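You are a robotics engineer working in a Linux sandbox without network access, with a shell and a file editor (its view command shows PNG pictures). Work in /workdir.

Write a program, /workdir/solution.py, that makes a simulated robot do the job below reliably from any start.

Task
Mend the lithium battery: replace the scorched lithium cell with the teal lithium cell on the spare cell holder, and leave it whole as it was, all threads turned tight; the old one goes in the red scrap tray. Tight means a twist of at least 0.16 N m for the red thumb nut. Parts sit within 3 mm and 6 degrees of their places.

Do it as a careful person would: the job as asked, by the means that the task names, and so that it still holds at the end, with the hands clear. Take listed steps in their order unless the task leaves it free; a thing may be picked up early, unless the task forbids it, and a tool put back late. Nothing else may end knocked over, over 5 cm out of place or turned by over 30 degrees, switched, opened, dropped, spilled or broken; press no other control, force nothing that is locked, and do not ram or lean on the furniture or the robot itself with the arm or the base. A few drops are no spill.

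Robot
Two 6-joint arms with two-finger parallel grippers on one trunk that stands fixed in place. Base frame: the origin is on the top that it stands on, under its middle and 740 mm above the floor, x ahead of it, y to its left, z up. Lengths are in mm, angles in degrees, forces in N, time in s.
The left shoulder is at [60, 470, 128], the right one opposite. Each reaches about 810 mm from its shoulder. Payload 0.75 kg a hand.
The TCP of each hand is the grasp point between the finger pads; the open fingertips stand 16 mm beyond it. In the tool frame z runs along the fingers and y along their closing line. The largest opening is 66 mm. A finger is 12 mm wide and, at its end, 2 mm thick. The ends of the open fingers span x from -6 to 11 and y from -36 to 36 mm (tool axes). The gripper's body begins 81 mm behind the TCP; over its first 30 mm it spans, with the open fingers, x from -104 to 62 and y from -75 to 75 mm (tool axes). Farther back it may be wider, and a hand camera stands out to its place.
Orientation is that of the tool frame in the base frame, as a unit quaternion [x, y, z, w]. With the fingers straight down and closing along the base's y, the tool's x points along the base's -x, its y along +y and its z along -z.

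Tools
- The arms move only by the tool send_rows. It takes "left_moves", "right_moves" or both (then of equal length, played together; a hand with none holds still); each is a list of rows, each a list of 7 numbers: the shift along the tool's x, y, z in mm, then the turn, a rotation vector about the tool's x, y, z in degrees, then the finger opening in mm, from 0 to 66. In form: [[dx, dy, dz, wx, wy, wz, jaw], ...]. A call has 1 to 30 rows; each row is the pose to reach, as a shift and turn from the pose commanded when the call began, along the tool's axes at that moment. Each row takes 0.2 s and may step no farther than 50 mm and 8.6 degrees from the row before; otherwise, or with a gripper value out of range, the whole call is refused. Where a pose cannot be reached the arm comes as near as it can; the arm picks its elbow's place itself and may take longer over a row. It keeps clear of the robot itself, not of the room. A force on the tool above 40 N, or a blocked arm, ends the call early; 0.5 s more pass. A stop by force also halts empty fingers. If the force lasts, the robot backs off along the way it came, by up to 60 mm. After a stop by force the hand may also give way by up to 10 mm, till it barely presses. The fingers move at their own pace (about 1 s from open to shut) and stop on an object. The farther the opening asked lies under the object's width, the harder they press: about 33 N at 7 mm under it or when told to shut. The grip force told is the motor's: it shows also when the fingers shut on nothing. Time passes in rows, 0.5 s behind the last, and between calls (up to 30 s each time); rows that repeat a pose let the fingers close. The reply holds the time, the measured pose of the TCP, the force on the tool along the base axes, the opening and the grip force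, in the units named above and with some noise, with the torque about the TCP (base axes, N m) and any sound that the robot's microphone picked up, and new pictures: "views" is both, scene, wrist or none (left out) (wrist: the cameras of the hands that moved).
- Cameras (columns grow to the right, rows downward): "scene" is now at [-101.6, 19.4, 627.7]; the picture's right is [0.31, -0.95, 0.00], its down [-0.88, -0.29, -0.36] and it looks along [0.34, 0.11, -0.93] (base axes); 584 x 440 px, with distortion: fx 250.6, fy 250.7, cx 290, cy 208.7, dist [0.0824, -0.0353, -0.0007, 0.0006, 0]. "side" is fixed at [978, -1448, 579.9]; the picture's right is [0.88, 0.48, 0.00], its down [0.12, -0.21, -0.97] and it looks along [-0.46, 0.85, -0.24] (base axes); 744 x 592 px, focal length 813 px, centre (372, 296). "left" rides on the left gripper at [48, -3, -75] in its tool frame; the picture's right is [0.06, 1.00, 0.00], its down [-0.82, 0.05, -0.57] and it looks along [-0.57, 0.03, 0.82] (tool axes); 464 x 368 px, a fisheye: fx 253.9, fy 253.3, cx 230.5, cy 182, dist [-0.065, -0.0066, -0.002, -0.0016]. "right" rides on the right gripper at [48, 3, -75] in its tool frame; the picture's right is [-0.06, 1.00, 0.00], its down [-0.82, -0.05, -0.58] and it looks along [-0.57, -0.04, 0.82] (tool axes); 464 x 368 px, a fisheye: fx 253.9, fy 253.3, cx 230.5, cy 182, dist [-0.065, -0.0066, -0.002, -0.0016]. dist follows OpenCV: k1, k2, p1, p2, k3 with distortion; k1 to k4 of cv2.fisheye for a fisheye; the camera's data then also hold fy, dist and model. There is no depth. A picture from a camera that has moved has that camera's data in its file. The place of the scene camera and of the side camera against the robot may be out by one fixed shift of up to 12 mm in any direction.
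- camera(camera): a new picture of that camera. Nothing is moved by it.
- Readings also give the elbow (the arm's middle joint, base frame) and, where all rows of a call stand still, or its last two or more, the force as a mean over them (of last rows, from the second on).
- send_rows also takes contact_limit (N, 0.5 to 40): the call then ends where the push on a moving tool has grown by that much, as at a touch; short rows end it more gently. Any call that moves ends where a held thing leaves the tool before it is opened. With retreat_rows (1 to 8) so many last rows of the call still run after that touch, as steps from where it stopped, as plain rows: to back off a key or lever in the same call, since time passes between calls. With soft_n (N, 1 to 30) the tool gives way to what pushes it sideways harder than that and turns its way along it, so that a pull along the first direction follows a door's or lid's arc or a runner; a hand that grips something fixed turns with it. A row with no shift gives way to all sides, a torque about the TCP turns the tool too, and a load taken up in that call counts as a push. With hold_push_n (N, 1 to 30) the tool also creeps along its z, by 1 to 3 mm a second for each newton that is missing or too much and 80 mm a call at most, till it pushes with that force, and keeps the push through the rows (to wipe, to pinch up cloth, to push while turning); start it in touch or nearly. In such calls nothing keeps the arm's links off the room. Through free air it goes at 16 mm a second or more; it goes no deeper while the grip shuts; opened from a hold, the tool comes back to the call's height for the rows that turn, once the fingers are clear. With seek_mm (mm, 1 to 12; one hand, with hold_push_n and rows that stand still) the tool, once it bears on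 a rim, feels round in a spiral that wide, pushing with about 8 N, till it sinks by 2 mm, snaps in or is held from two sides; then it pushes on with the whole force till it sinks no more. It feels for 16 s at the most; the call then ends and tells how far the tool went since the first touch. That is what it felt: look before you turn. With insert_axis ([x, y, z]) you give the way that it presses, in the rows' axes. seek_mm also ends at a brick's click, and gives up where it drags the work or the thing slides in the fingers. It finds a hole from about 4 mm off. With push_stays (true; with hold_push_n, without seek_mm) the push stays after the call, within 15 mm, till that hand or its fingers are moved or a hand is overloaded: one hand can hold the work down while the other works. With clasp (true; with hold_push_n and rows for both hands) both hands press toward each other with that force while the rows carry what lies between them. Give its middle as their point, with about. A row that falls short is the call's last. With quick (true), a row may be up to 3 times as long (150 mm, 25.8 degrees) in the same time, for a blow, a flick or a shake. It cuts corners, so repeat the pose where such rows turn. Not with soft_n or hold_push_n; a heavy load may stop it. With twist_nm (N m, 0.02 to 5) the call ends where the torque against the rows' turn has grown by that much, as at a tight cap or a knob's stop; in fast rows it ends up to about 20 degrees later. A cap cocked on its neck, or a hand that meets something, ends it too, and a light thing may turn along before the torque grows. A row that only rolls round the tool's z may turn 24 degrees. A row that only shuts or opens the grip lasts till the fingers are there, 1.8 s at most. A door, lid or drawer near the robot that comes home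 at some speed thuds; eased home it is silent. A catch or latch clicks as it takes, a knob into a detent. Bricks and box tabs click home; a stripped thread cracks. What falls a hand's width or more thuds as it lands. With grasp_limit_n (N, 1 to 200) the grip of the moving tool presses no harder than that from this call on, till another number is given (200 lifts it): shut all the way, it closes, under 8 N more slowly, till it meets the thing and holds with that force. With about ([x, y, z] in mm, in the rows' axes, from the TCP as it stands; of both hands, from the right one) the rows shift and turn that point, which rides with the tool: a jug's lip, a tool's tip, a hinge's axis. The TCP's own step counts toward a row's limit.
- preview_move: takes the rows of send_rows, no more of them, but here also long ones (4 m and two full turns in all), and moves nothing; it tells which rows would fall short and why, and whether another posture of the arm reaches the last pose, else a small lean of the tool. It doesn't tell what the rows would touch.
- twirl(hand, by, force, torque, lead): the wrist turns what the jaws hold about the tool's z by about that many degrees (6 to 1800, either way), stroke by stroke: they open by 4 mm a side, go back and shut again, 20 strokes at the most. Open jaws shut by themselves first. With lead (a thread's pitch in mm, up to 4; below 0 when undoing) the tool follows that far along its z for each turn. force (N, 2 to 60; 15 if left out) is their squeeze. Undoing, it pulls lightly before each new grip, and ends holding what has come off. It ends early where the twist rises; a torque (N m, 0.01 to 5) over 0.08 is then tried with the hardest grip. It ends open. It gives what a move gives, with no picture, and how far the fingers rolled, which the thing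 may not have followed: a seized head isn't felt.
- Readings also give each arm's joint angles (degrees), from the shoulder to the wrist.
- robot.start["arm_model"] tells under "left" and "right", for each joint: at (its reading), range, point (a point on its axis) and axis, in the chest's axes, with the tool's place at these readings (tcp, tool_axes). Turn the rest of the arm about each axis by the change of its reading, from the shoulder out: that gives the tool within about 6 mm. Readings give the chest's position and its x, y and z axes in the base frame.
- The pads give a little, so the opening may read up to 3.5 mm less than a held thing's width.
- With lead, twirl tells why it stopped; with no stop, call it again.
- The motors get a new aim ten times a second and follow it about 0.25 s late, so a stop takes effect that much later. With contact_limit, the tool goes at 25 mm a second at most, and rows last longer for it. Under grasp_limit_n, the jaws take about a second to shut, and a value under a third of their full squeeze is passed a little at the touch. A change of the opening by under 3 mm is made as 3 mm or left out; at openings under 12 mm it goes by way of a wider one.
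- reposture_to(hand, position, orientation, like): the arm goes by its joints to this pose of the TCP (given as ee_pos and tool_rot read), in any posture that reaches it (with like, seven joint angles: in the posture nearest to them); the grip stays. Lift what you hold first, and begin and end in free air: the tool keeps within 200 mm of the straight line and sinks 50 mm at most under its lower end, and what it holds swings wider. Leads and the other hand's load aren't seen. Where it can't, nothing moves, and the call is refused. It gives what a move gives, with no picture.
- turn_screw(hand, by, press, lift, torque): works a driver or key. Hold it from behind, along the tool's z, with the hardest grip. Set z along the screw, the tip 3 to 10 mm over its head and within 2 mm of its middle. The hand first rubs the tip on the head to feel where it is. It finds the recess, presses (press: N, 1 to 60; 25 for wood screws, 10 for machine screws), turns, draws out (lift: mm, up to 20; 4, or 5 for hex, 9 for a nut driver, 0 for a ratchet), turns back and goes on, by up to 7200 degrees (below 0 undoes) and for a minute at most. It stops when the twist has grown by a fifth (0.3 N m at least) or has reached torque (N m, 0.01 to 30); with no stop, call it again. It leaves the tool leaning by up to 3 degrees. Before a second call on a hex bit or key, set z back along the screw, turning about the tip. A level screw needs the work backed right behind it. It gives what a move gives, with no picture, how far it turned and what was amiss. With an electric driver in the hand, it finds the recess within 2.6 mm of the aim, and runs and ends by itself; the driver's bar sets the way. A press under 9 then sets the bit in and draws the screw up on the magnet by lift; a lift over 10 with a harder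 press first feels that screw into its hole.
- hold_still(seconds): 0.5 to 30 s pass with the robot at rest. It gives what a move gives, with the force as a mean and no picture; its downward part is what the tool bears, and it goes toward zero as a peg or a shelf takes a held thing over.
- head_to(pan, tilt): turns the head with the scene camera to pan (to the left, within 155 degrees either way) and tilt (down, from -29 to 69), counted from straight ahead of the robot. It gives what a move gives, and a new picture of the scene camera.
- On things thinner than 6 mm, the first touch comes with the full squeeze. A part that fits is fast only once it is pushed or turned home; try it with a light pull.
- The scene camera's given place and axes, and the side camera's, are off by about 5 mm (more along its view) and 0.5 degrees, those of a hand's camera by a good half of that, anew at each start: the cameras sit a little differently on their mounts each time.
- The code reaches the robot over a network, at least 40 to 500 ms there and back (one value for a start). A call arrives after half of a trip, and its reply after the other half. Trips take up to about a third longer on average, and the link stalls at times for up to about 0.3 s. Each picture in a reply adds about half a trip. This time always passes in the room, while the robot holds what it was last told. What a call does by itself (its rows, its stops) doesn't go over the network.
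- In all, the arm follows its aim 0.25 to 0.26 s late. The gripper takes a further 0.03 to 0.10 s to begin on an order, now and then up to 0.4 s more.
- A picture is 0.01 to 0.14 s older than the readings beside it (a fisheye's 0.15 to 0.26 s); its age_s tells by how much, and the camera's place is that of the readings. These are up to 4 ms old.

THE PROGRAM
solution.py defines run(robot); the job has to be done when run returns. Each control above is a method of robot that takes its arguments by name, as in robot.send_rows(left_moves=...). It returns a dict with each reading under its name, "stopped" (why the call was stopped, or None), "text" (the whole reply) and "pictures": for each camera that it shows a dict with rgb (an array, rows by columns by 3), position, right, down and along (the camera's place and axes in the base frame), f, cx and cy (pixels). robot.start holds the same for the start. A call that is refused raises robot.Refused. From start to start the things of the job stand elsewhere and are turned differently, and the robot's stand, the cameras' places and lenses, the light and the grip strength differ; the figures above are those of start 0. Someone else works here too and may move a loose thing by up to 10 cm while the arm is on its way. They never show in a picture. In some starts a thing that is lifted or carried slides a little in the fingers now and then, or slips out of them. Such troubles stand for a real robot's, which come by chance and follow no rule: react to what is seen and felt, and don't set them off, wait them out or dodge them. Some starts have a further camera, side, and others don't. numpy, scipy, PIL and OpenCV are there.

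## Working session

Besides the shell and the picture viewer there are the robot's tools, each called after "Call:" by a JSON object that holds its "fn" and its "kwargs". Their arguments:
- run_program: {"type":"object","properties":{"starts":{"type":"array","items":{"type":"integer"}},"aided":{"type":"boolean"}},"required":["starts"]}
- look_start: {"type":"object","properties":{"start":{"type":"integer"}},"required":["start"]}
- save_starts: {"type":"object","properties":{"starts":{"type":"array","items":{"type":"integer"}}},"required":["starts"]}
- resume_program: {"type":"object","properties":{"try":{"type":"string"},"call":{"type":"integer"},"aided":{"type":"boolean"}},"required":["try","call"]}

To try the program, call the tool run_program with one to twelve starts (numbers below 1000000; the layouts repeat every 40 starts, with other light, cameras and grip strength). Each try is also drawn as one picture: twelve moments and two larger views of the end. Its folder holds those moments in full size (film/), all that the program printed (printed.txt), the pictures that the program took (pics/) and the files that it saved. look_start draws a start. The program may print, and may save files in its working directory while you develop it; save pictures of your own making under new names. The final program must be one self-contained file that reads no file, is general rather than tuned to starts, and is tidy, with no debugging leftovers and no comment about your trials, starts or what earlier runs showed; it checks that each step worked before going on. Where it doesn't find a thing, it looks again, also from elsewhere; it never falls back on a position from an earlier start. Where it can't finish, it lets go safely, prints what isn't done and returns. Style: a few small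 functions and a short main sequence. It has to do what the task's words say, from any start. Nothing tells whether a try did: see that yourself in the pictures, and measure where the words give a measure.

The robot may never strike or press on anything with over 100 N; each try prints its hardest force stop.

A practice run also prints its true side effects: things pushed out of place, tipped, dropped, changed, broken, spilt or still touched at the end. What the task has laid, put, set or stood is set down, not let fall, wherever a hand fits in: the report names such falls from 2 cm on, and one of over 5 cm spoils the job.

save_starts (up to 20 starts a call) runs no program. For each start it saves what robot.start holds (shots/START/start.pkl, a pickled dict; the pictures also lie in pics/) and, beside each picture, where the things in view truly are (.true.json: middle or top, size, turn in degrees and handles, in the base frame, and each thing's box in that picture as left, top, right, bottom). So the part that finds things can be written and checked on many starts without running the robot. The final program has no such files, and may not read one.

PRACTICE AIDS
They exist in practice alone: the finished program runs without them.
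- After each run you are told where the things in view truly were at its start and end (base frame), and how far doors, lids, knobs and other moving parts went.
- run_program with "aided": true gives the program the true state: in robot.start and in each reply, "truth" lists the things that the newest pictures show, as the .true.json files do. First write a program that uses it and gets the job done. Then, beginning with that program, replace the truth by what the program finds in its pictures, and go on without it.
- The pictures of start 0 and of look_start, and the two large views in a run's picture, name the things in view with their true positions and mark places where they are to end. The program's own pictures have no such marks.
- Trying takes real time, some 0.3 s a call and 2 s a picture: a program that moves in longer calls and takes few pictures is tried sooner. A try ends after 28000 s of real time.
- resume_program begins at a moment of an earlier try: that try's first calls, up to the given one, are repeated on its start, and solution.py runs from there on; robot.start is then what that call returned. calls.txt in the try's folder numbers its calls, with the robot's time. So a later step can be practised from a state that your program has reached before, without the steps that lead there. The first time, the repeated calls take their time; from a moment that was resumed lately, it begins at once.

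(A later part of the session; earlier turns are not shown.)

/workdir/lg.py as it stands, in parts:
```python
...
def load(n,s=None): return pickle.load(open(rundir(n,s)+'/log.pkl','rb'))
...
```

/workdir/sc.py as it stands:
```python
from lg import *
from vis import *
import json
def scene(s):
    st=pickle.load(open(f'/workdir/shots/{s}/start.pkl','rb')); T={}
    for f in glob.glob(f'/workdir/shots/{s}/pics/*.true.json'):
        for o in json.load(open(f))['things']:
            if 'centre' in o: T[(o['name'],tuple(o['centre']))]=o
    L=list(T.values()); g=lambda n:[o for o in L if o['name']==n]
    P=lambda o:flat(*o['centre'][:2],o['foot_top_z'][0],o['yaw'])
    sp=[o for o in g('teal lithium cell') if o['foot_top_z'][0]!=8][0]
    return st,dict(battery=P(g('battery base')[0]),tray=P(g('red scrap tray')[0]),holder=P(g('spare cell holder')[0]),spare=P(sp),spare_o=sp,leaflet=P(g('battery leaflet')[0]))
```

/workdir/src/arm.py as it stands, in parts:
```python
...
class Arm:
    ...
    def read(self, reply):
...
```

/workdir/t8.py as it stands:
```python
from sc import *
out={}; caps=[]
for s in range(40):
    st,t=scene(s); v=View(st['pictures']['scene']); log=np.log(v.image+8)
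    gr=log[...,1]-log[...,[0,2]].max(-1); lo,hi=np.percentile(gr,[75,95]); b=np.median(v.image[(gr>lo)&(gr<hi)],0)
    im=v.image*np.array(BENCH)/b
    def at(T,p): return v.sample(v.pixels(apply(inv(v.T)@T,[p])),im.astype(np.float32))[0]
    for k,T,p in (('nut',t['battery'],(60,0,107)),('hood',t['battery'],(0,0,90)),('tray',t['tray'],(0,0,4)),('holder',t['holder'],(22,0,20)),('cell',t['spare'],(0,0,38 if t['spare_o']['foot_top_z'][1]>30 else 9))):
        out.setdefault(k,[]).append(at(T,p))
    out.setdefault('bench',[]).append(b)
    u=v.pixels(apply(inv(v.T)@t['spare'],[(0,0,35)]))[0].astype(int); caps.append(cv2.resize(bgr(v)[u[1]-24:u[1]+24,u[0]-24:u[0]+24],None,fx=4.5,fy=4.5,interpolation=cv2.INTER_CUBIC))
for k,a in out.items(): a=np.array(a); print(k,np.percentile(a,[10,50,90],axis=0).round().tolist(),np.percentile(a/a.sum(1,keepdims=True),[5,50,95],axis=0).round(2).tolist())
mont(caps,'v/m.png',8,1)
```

View /workdir/v/m.png

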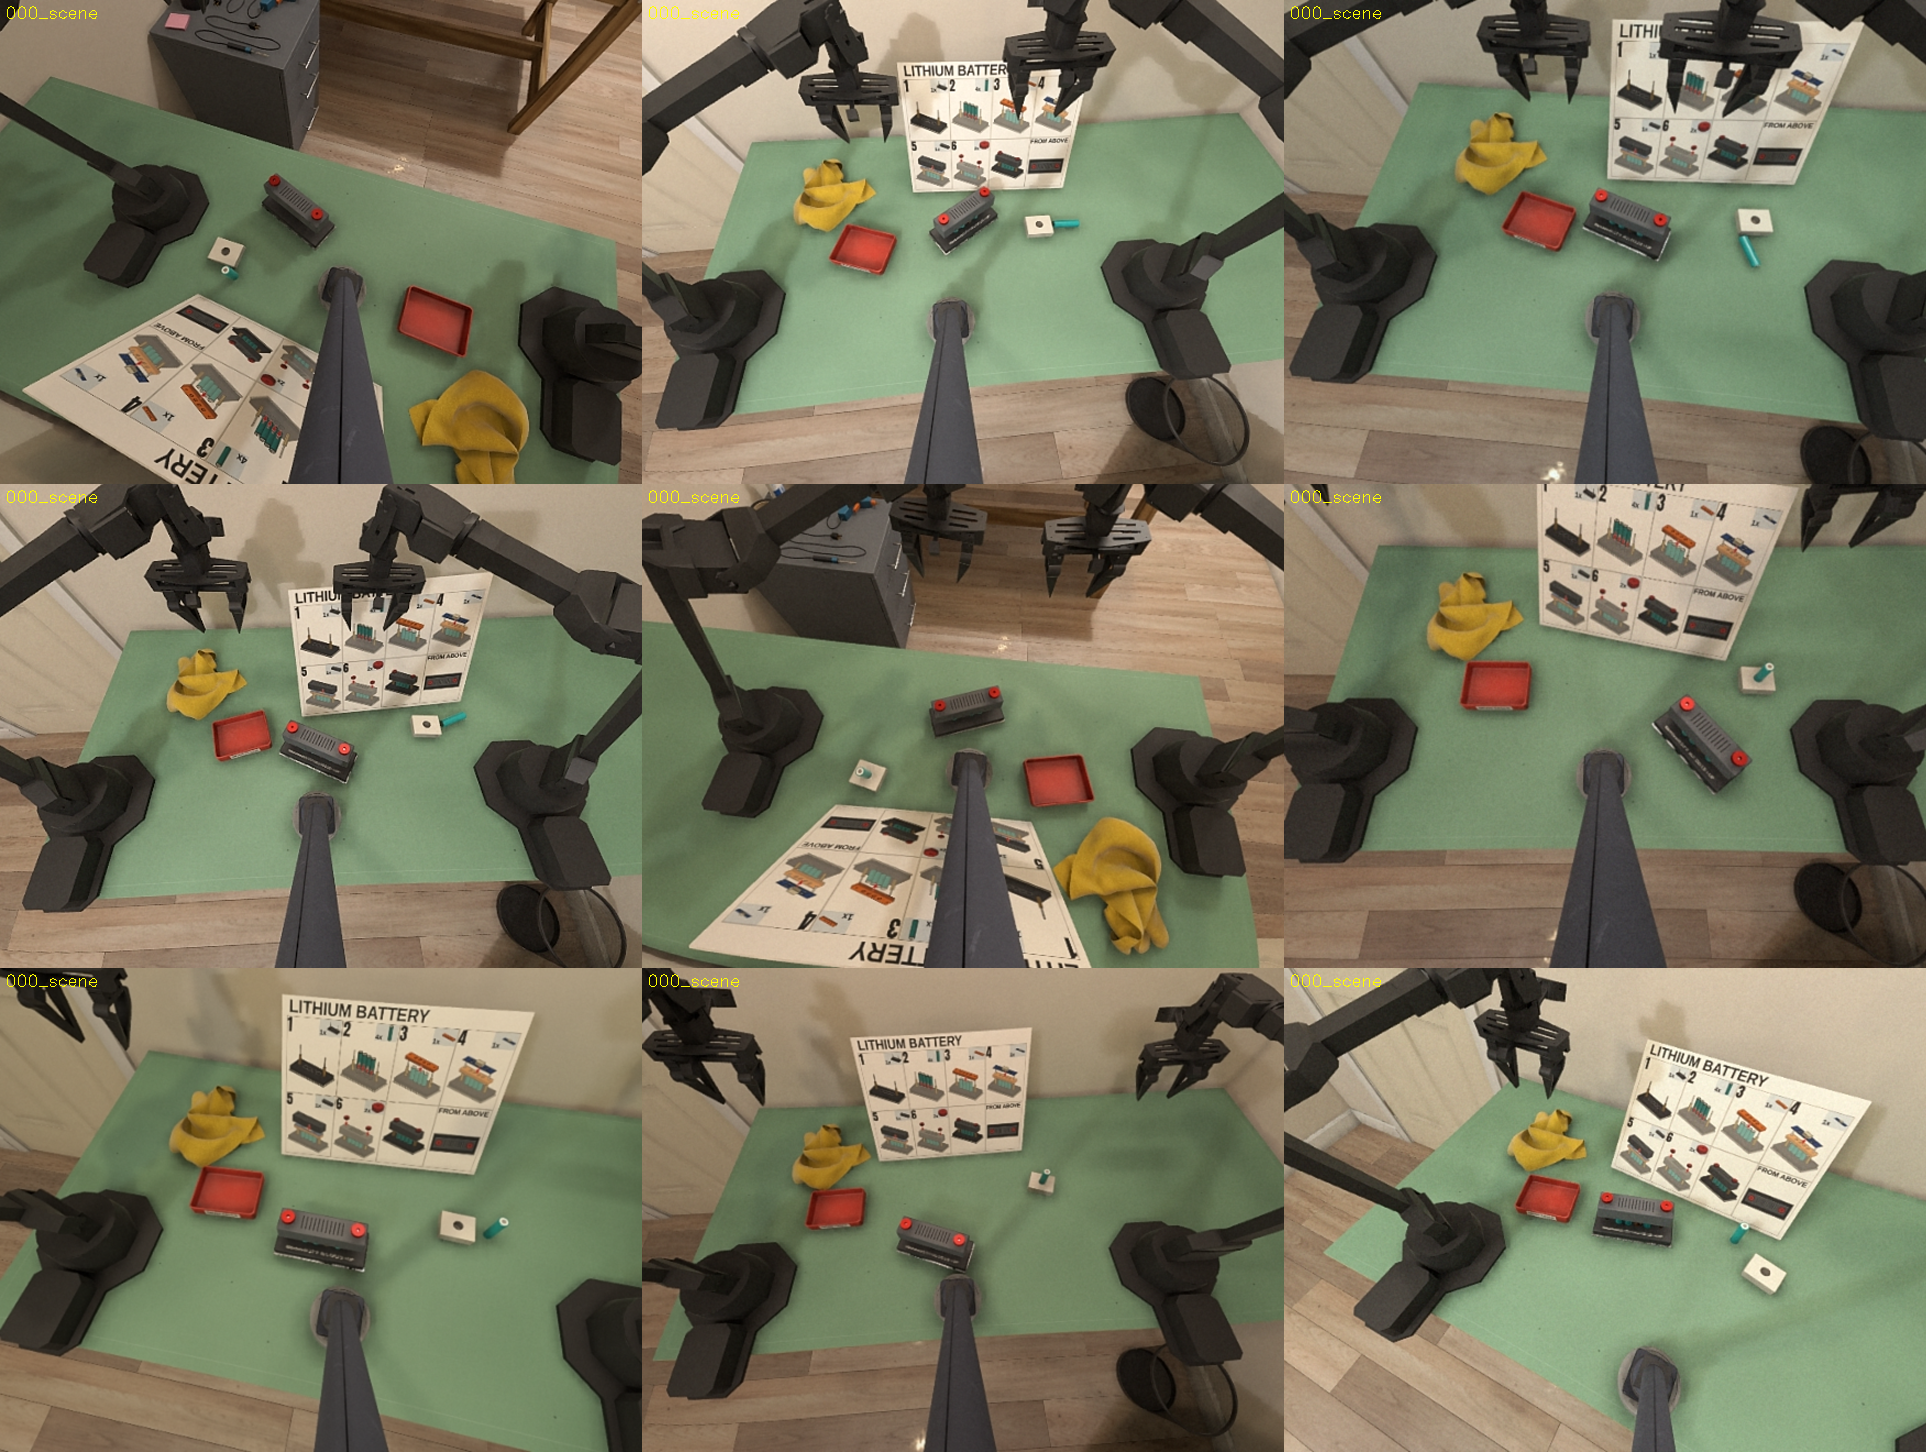

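```bash
cd /workdir && python3 - <<'E'
s=open('sc.py').read()
s=s.replace("            if 'centre' in o: T[","            if 'top' in o and 'centre' not in o and 'tray' in o['name']: o=dict(o,centre=o['top'],foot_top_z=[0,28],yaw=o.get('yaw',0))\n            if 'centre' in o: T[")
s=s.replace("g('red scrap tray')[0]","max(g('red scrap tray'),key=lambda o:o['centre'][2])")
open('sc.py','w').write(s)
E
python3 t8.py
```

```text
Traceback (most recent call last):
  File "/workdir/t8.py", line 4, in <module>
    st,t=scene(s); v=View(st['pictures']['scene']); log=np.log(v.image+8)
         ~~~~~^^^
  File "/workdir/sc.py", line 13, in scene
    return st,dict(battery=P(g('battery base')[0]),tray=P(max(g('red scrap tray'),key=lambda o:o['centre'][2])),holder=P(g('spare cell holder')[0]),spare=P(sp),spare_o=sp,leaflet=P(g('battery leaflet')[0]))
                                                                                                                         ~~~~~~~~~~~~~~~~~~~~~~^^^
IndexError: list index out of range
```

```bash
cd /workdir && python3 - <<'E'
import json,glob
for s in range(40):
    n=set()
    for f in glob.glob(f'/workdir/shots/{s}/pics/*.true.json'):
        n|={(o['name'],'centre' in o) for o in json.load(open(f))['things']}
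    if ('spare cell holder',True) not in n: print(s,n)
E
sed -i "s/holder=P(g('spare cell holder')\[0\])/holder=P((g('spare cell holder')+[sp])[0])/" sc.py; python3 t8.py
```

```text
0 {('battery base', True), ('red thumb nut', True), ('teal lithium cell', True), ('red scrap tray', False), ('scorched lithium cell', True), ('grey battery hood', True)}
6 {('battery base', True), ('battery leaflet', True), ('red thumb nut', True), ('teal lithium cell', True), ('red scrap tray', False), ('yellow polishing cloth', True), ('scorched lithium cell', True), ('red scrap tray', True), ('grey battery hood', True)}
12 {('battery base', True), ('red thumb nut', True), ('teal lithium cell', True), ('red scrap tray', False), ('scorched lithium cell', True), ('red scrap tray', True), ('grey battery hood', True)}
23 {('battery base', True), ('red thumb nut', True), ('teal lithium cell', True), ('red scrap tray', False), ('scorched lithium cell', True), ('grey battery hood', True)}
24 {('battery base', True), ('red thumb nut', True), ('teal lithium cell', True), ('red scrap tray', False), ('scorched lithium cell', True), ('grey battery hood', True)}
30 {('battery base', True), ('red thumb nut', True), ('teal lithium cell', True), ('red scrap tray', False), ('scorched lithium cell', True), ('grey battery hood', True)}Traceback (most recent call last):
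  File "/workdir/t8.py", line 4, in <module>
    st,t=scene(s); v=View(st['pictures']['scene']); log=np.log(v.image+8)
         ~~~~~^^^
  File "/workdir/sc.py", line 13, in scene
    return st,dict(battery=P(g('battery base')[0]),tray=P(max(g('red scrap tray'),key=lambda o:o['centre'][2])),holder=P((g('spare cell holder')+[sp])[0]),spare=P(sp),spare_o=sp,leaflet=P(g('battery leaflet')[0]))
                                                                                                                                                                                            ~~~~~~~~~~~~~~~~~~~~^^^
IndexError: list index out of range
```

View /workdir/v/m.png

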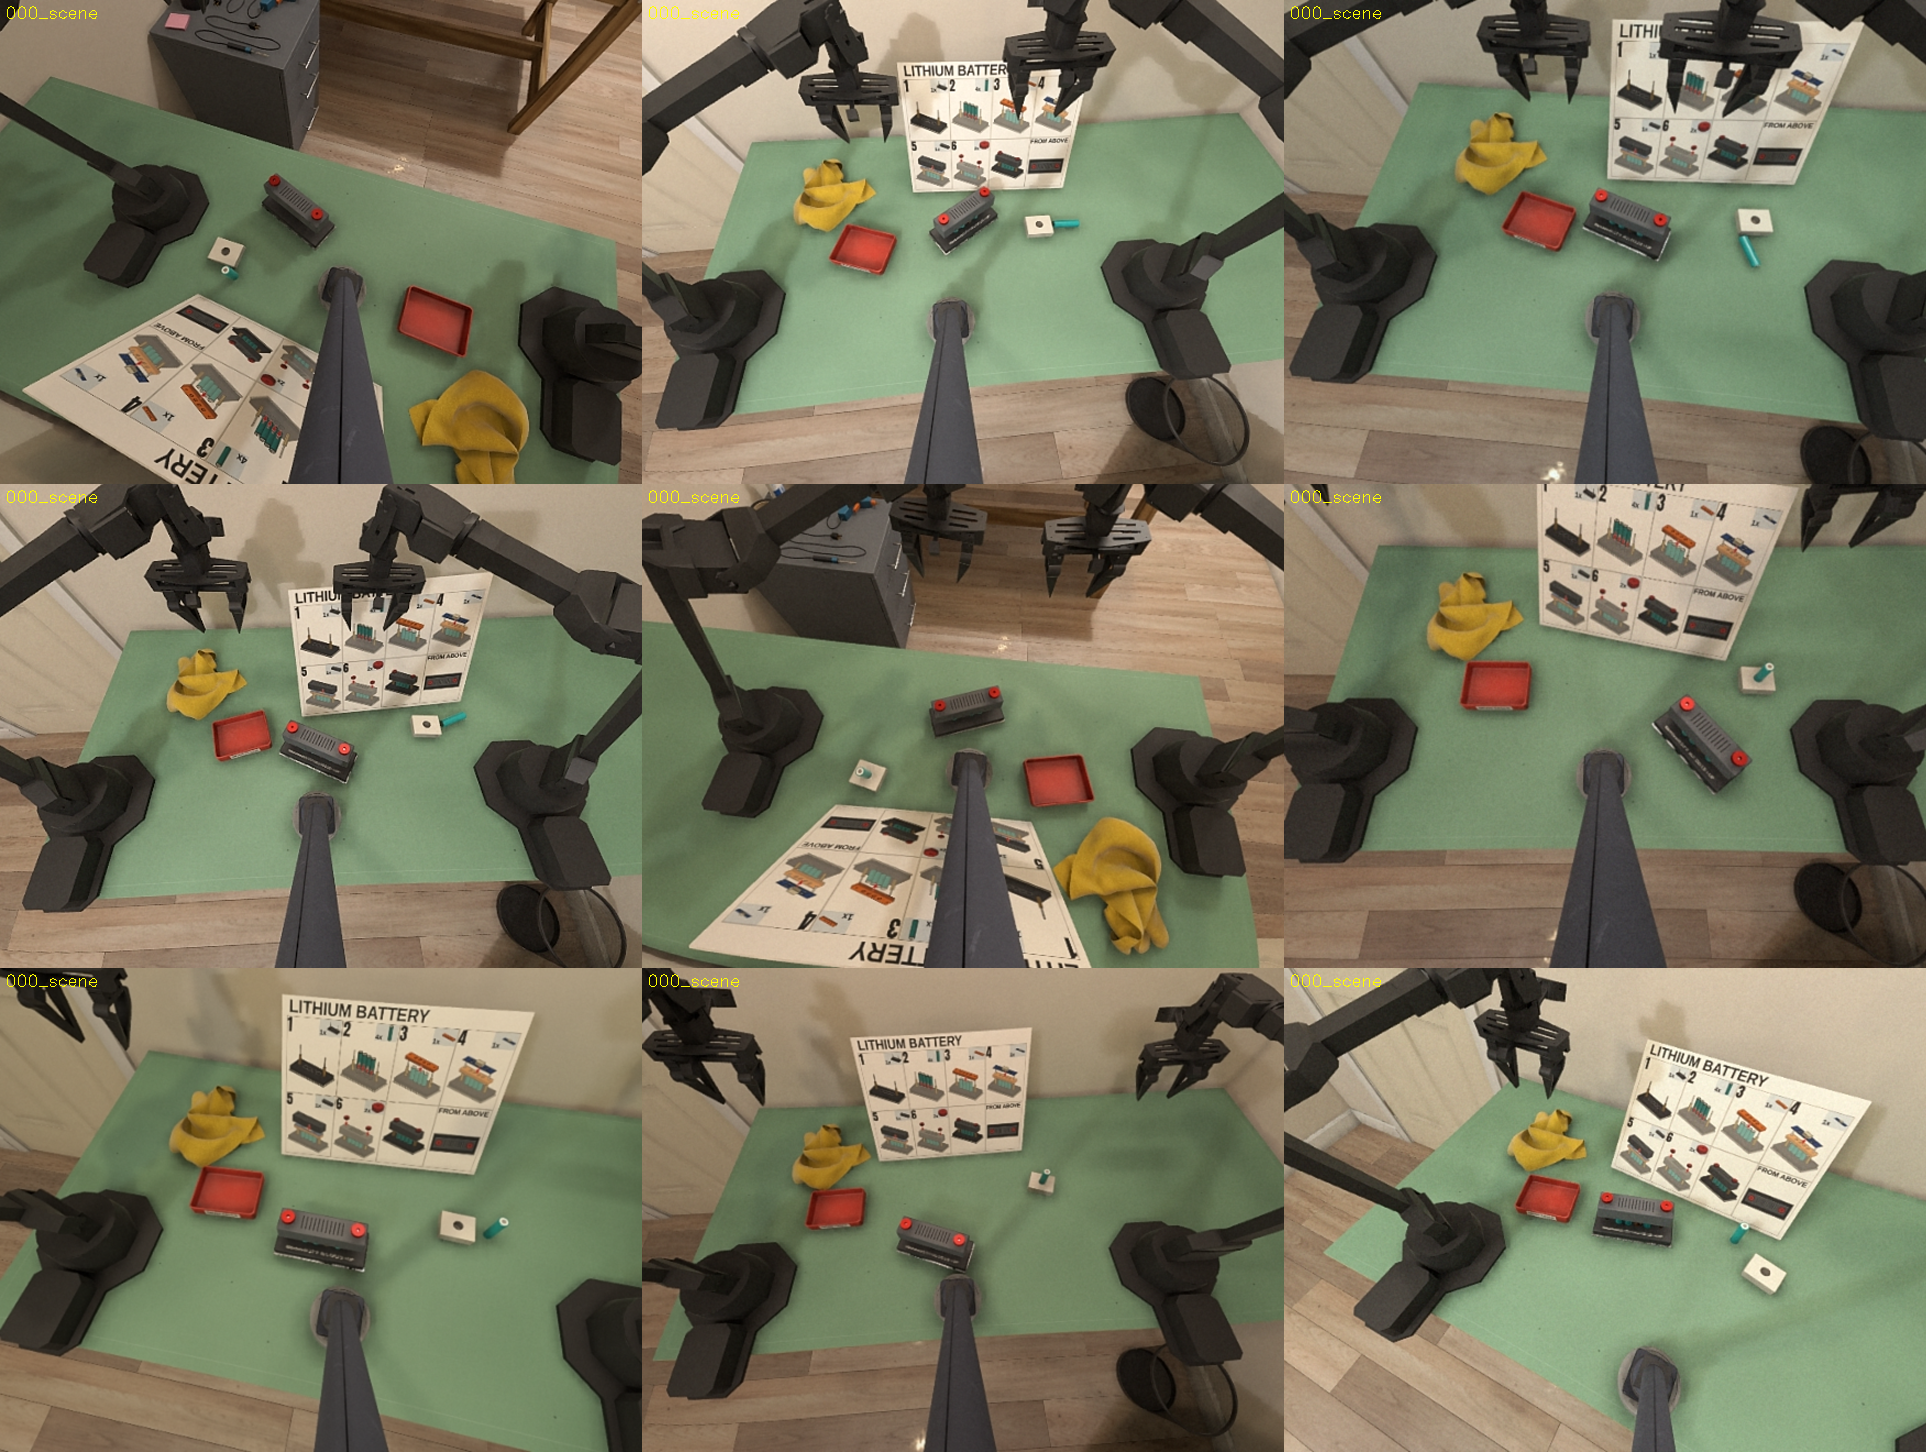

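```bash
cd /workdir && ls && ls src && cat mk.py && cat src/geo.py src/vis.py
```

```text
calfing2.py
dims.py
lg.py
mk.py
mkres.py
mont.py
old
pics
runs
sc.py
shots
showtruth.py
solution.py
src
start0
t1.py
t2.py
t3.py
t4.py
t5.py
t6.py
t7.py
t8.py
v
arm.py
base0.py
bundle.py
cam.py
exp2.py
exp3.py
exp4.py
exp5.py
exp6.py
exp7.py
exp8.py
fit0.py
fit1.py
geo.py
kin0.py
parts.py
rec.py
saved.py
vis.py
import sys,re
args=[a for a in sys.argv[1:] if a!='-final']; out=''
for f in args:
    s=open('/workdir/src/'+f+'.py').read()
    out+=re.sub(r'(?m)^from \w+ import \*\n','',s)
if '-final' in sys.argv: out=''.join(l for l in out.splitlines(True) if '#DEV' not in l).rstrip()+'\n'
open('/workdir/solution.py','w').write(out)
import cv2
import numpy as np
from scipy.optimize import least_squares
from scipy.spatial.transform import Rotation


# ---------------------------------------------------------------- poses (4 x 4, mm and degrees)

def pose(place=(0, 0, 0), turn=(0, 0, 0)):
    T = np.eye(4)
    T[:3, :3] = cv2.Rodrigues(np.radians(np.array(turn, float)))[0]
    T[:3, 3] = place
    return T


def flat(x=0, y=0, z=0, yaw=0):
    return pose((x, y, z), (0, 0, yaw))


def frame(place, axes):
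    T = pose(place)
    T[:3, :3] = axes
    return T


def to_pose(v):
    return pose(v[:3], v[3:])


def to_vector(T):
    return np.r_[T[:3, 3], Rotation.from_matrix(T[:3, :3]).as_rotvec(degrees=True)]


def inv(T):
    return frame(-T[:3, :3].T @ T[:3, 3], T[:3, :3].T)


def apply(T, points):
    return np.asarray(points, float) @ T[:3, :3].T + T[:3, 3]


def gap(goal, T):
    """Shift and turn, along the base's axes, that take T to the goal."""
    return to_vector(frame(goal[:3, 3] - T[:3, 3], goal[:3, :3] @ T[:3, :3].T))


def yaw_of(T):
    return np.degrees(np.arctan2(T[1, 0], T[0, 0]))


def raised(T, height):
    return pose((0, 0, height)) @ T


def norm(v):
    return np.linalg.norm(v, axis=-1)


def unit(v):
    return v / (norm(v)[..., None] + 1e-9)


def grid(*ranges):
    return np.stack(np.meshgrid(*ranges, indexing='ij'), -1).reshape(-1, len(ranges))


def span(half, step):
    return np.arange(-round(half / step), round(half / step) + 1) * step


DOWN = pose(turn=(0, 180, 0))


from geo import *
# ---------------------------------------------------------------- pictures and shapes

BENCH, GREY, DARK, BLACK = (135, 170, 125), (125, 120, 115), (60, 57, 55), (35, 30, 30)
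RED, TEAL, BROWN, WHITE = (220, 45, 35), (20, 150, 150), (65, 45, 35), (225, 220, 210)
ORANGE, BLUE, BRASS, BEIGE = (230, 120, 35), (35, 65, 150), (200, 160, 70), (215, 205, 175)


def box(x, y, z0, z1, length, width, colour):
    return [0, x, y, (z0 + z1) / 2, length / 2, width / 2, (z1 - z0) / 2, *colour]


def rod(x, y, z0, z1, width, colour):
    return [1, *box(x, y, z0, z1, width, width, colour)[1:]]


def cast(shape, T, rays):
    """Distance and colour at which rays from the origin meet a shape placed at T."""
    eye, half = inv(T)[:3, 3] - shape[:, 1:4], shape[:, 4:7]
    d = (rays @ T[:3, :3])[:, None] + 1e-9
    near, far = (-eye - half * np.sign(d)) / d, (-eye + half * np.sign(d)) / d
    a, b = (d[..., :2] ** 2).sum(-1), (d[..., :2] * eye[:, :2]).sum(-1)
    square = b * b - a * ((eye[:, :2] ** 2).sum(-1) - half[:, 0] ** 2)
    root, is_rod = np.sqrt(abs(square)) * np.sign(square), shape[:, 0] > 0
    enter = np.where(is_rod, (-b - root) / a, near[..., :2].max(-1))
    leave = np.where(is_rod, (-b + root) / a, far[..., :2].min(-1))
    depth = np.maximum(enter, near[..., 2])
    depth[(depth > np.minimum(leave, far[..., 2])) | (depth < 0)] = 1e4
    hit = np.arange(len(rays)), depth.argmin(1)
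    return depth[hit], shape[hit[1], 7:] * np.where(enter[hit] > near[..., 2][hit], .7, 1)[:, None]


def paint(bodies, rays):
    depth, colour = np.full(len(rays), 9e3), np.tile(np.array(BENCH, float), (len(rays), 1))
    for shape, T in bodies:
        d, c = cast(shape, T, rays)
        colour[d < depth] = c[d < depth]
        depth = np.minimum(depth, d)
    return depth, colour


def outline(shape, eye):
    """Points on a shape's edges as seen from the eye, the edges' directions and each point's solid."""
    rows = []
    for index, solid in enumerate(shape):
        middle, half = solid[1:4], solid[4:7]
        levels = np.array([[0, 0, 1], [0, 0, -1]])[:2 if half[2] > .3 else 1]
        if solid[0]:
            angles = np.linspace(0, 2 * np.pi, max(12, int(4 * half[0])), endpoint=False)
            ring = np.c_[np.cos(angles), np.sin(angles), 0 * angles]
            rows += [np.c_[middle + (ring + z) * half, np.cross([0, 0, 1], ring), 0 * angles + index] for z in levels]
            x, y, _ = eye - middle
            angles = np.arctan2(y, x) + np.arccos(min(1, half[0] / np.hypot(x, y))) * np.array([1, -1])
            corners, lines = np.c_[np.cos(angles), np.sin(angles), 0 * angles], []
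        else:
            corners = np.array([[1, 1, 0], [1, -1, 0], [-1, -1, 0], [-1, 1, 0]])
            lines = [(corners[i] + z, corners[i - 1] + z) for z in levels for i in range(4)]
        for a, b in lines + [(c - levels[0], c + levels[0]) for c in corners]:
            count = int(norm((b - a) * half) / 2.5)
            along = (np.arange(count)[:, None] + .5) / max(count, 1)
            rows.append(np.c_[middle + (a + along * (b - a)) * half, np.tile([*unit(b - a), index], (count, 1))])
    rows = np.vstack(rows)
    return rows[:, :3], rows[:, 3:6], rows[:, 6].astype(int)


class View:
    """A picture with its lens; T is the camera's pose and mask the pixels that show the room."""

    def __init__(self, picture, T=None):
        self.rgb = picture['rgb']
        self.image = cv2.GaussianBlur(self.rgb.astype(np.float32), (0, 0), .7)
        self.fisheye, self.dist = picture.get('model') == 'fisheye', np.array(picture.get('dist', np.zeros(5)), float)
        self.K = np.array([[picture['f'], 0, picture['cx']], [0, picture.get('fy', picture['f']), picture['cy']], [0, 0, 1]])
        given = frame(picture['position'], np.c_[picture['right'], picture['down'], picture['along']])
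        self.T = given if T is None else T
        self.mask = np.zeros(self.rgb.shape[:2], np.uint8)
        cv2.circle(self.mask, (int(picture['cx']), int(picture['cy'])), 245 if self.fisheye else 999, 1, -1)
        self.mask[:3] = self.mask[-3:] = self.mask[:, :3] = self.mask[:, -3:] = 0

    def pixels(self, points):
        """Where points in the camera's frame appear."""
        k, r = self.dist, norm(points[..., :2]) + 1e-9
        if self.fisheye:
            t = np.arctan2(r, points[..., 2])
            bent = t * np.polyval([*k[::-1], 1], t * t)
        else:
            t = np.minimum(r / np.maximum(points[..., 2], 1e-3), 1.7)
            bent = t * np.polyval([k[4], k[1], k[0], 1], t * t)
        return points[..., :2] * (bent / r)[..., None] * np.diag(self.K)[:2] + self.K[:2, 2]

    def rays(self, pixels):
        undistort = cv2.fisheye.undistortPoints if self.fisheye else cv2.undistortPoints
        xy = undistort(np.array(pixels, float).reshape(-1, 1, 2), self.K, self.dist)[:, 0]
        return unit(np.c_[xy, np.ones(len(xy))])

    def on_level(self, pixels, height):
        rays = self.rays(pixels) @ self.T[:3, :3].T
        return self.T[:3, 3] + rays * (height - self.T[2, 3]) / np.minimum(rays[:, 2:], -1e-3)

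    def sample(self, pixels, image=None):
        spots = pixels.reshape(len(pixels), -1, 2).astype(np.float32)
        values = cv2.remap(self.image if image is None else image, spots, None, cv2.INTER_CUBIC, borderMode=cv2.BORDER_REPLICATE)
        return values.reshape(*pixels.shape[:-1], -1)

    def shows(self, pixels):
        column, row = np.clip(np.round(pixels).astype(int), 0, np.array(self.mask.shape[::-1]) - 1).T
        return self.mask[row, column] > 0

    def across(self, T, points, directions):
        """Pixels of edge points and the edges' normals in the picture."""
        pixels = self.pixels(apply(T, points))
        along = unit(self.pixels(apply(T, points + .1 * directions)) - pixels)
        return pixels, along[:, ::-1] * [-1, 1]

    def edges(self, shape, T, others=()):
        """The visible edge points of a shape at T (camera frame), with the change of colour due across each."""
        points, directions, solids = outline(shape, inv(T)[:3, 3])
        pixels, normals = self.across(T, points, directions)
        seen, bodies = apply(T, points), [(shape, T), *others]
        keep = self.shows(pixels) & (seen[:, 2] > 10)
        keep[keep] = paint(bodies, unit(seen[keep]))[0] > norm(seen[keep]) - .5
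        change = np.zeros_like(points)
        if keep.any():
            sides = [paint(bodies, self.rays((pixels + side * normals)[keep]))[1] for side in (1, -1)]
            change[keep] = sides[0] - sides[1]
        change -= .5 * change.mean(1, keepdims=True)
        keep = norm(change) > 15
        return points[keep], directions[keep], unit(change[keep]), solids[keep]

    def snap(self, pixels, normals, change, reach):
        """The nearby pixels at which the colour changes as it should, and how clearly (0 to 1)."""
        steps = np.arange(-reach - 1, reach + 1.1, .5)
        profile = (self.sample(pixels[:, None] + normals[:, None] * steps[:, None]) * change[:, None]).sum(-1)
        slope = profile[:, 2:] - profile[:, :-2]
        a, b, c, steps = slope[:, :-2], slope[:, 1:-1], slope[:, 2:], steps[2:-2]
        peaks = b * (b >= a) * (b >= c)
        best = np.arange(len(b)), (peaks * np.exp(-.5 * (steps / reach) ** 2)).argmax(1)
        shift = steps[best[1]] + .25 * np.clip((a - c)[best] / np.minimum((a - 2 * b + c)[best], -1e-6), -2, 2)
        return pixels + shift[:, None] * normals, np.clip((peaks[best] - 3) / 10, 0, 1)

    def search(self, edges, poses, blur):
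        """The pose among many whose edges match the picture best."""
        points, directions, change = (a[::len(a) // 150 + 1] for a in edges[:3])
        step = self.across(poses[len(poses) // 2], points, directions)[1] * blur * 1.6
        image, scores = cv2.GaussianBlur(self.image, (0, 0), blur), []
        for some in np.array_split(poses, len(poses) // 2000 + 1):
            pixels = self.pixels(points @ some[:, :3, :3].transpose(0, 2, 1) + some[:, None, :3, 3])
            match = ((self.sample(pixels + step, image) - self.sample(pixels - step, image)) * change).sum(-1)
            scores.append(np.tanh(np.maximum(match, -10) / 40).mean(1))
        return poses[np.concatenate(scores).argmax()]

    def refine(self, edges_at, prior, slack, T, reaches):
        """Pulls the pose T onto the edges in the picture; gives it, the share of edges met and their weight."""
        v, hold = to_vector(inv(prior) @ T), 1 / np.square(slack)
        for reach in reaches:
            points, directions, change = edges_at(prior @ to_pose(v))[:3]
            if len(points) < 12:
                return T, 0, np.diag(hold)
            pixels, normals = self.across(prior @ to_pose(v), points, directions)
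            found, clear = self.snap(pixels, normals, change, reach)

            def miss(v):
                return ((self.pixels(apply(prior @ to_pose(v), points)) - found) * normals).sum(1)

            for _ in range(4):
                r = miss(v)
                J = np.stack([miss(v + .01 * e) - r for e in np.eye(6)], 1) / .01
                weighted = J.T * clear / (4 + (8 * r / reach) ** 2)
                v = v - np.linalg.solve(weighted @ J + np.diag(hold), weighted @ r + hold * v)
        self.last = points, prior @ to_pose(v), clear * (abs(miss(v)) < 1)  #DEV
        return prior @ to_pose(v), np.mean(clear * (abs(miss(v)) < 1)), weighted @ J

    def fit(self, shape, guess, reach, turn, slack, others=()):
        """Pose (base frame) and match of a shape that lies within reach and turn of the guess."""
        to_camera = inv(self.T)
        others = [(s, to_camera @ T) for s, T in others]
        T = prior = to_camera @ guess
        pixel = norm(apply(T, shape[0, 1:4])) / self.K[0, 0]
        for blur in (3, 1.2):
            edges, step = self.edges(shape, T, others), 1.6 * blur * pixel
            if len(edges[0]) < 12:
                return guess, 0
            swing = min(turn, np.degrees(step / abs(edges[0][:, :2]).max())) or 1
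            moves = grid(span(reach, step), span(reach, step), [0], span(turn, swing))
            T = self.search(edges, T @ np.array([flat(*move) for move in moves]), blur)
            reach, turn = min(reach, 1.5 * step), min(turn, 1.5 * swing)
        T, match, self.weight = self.refine(lambda T: self.edges(shape, T, others), prior, slack, T, (5, 3, 2, 1.5))
        return self.T @ T, match
```

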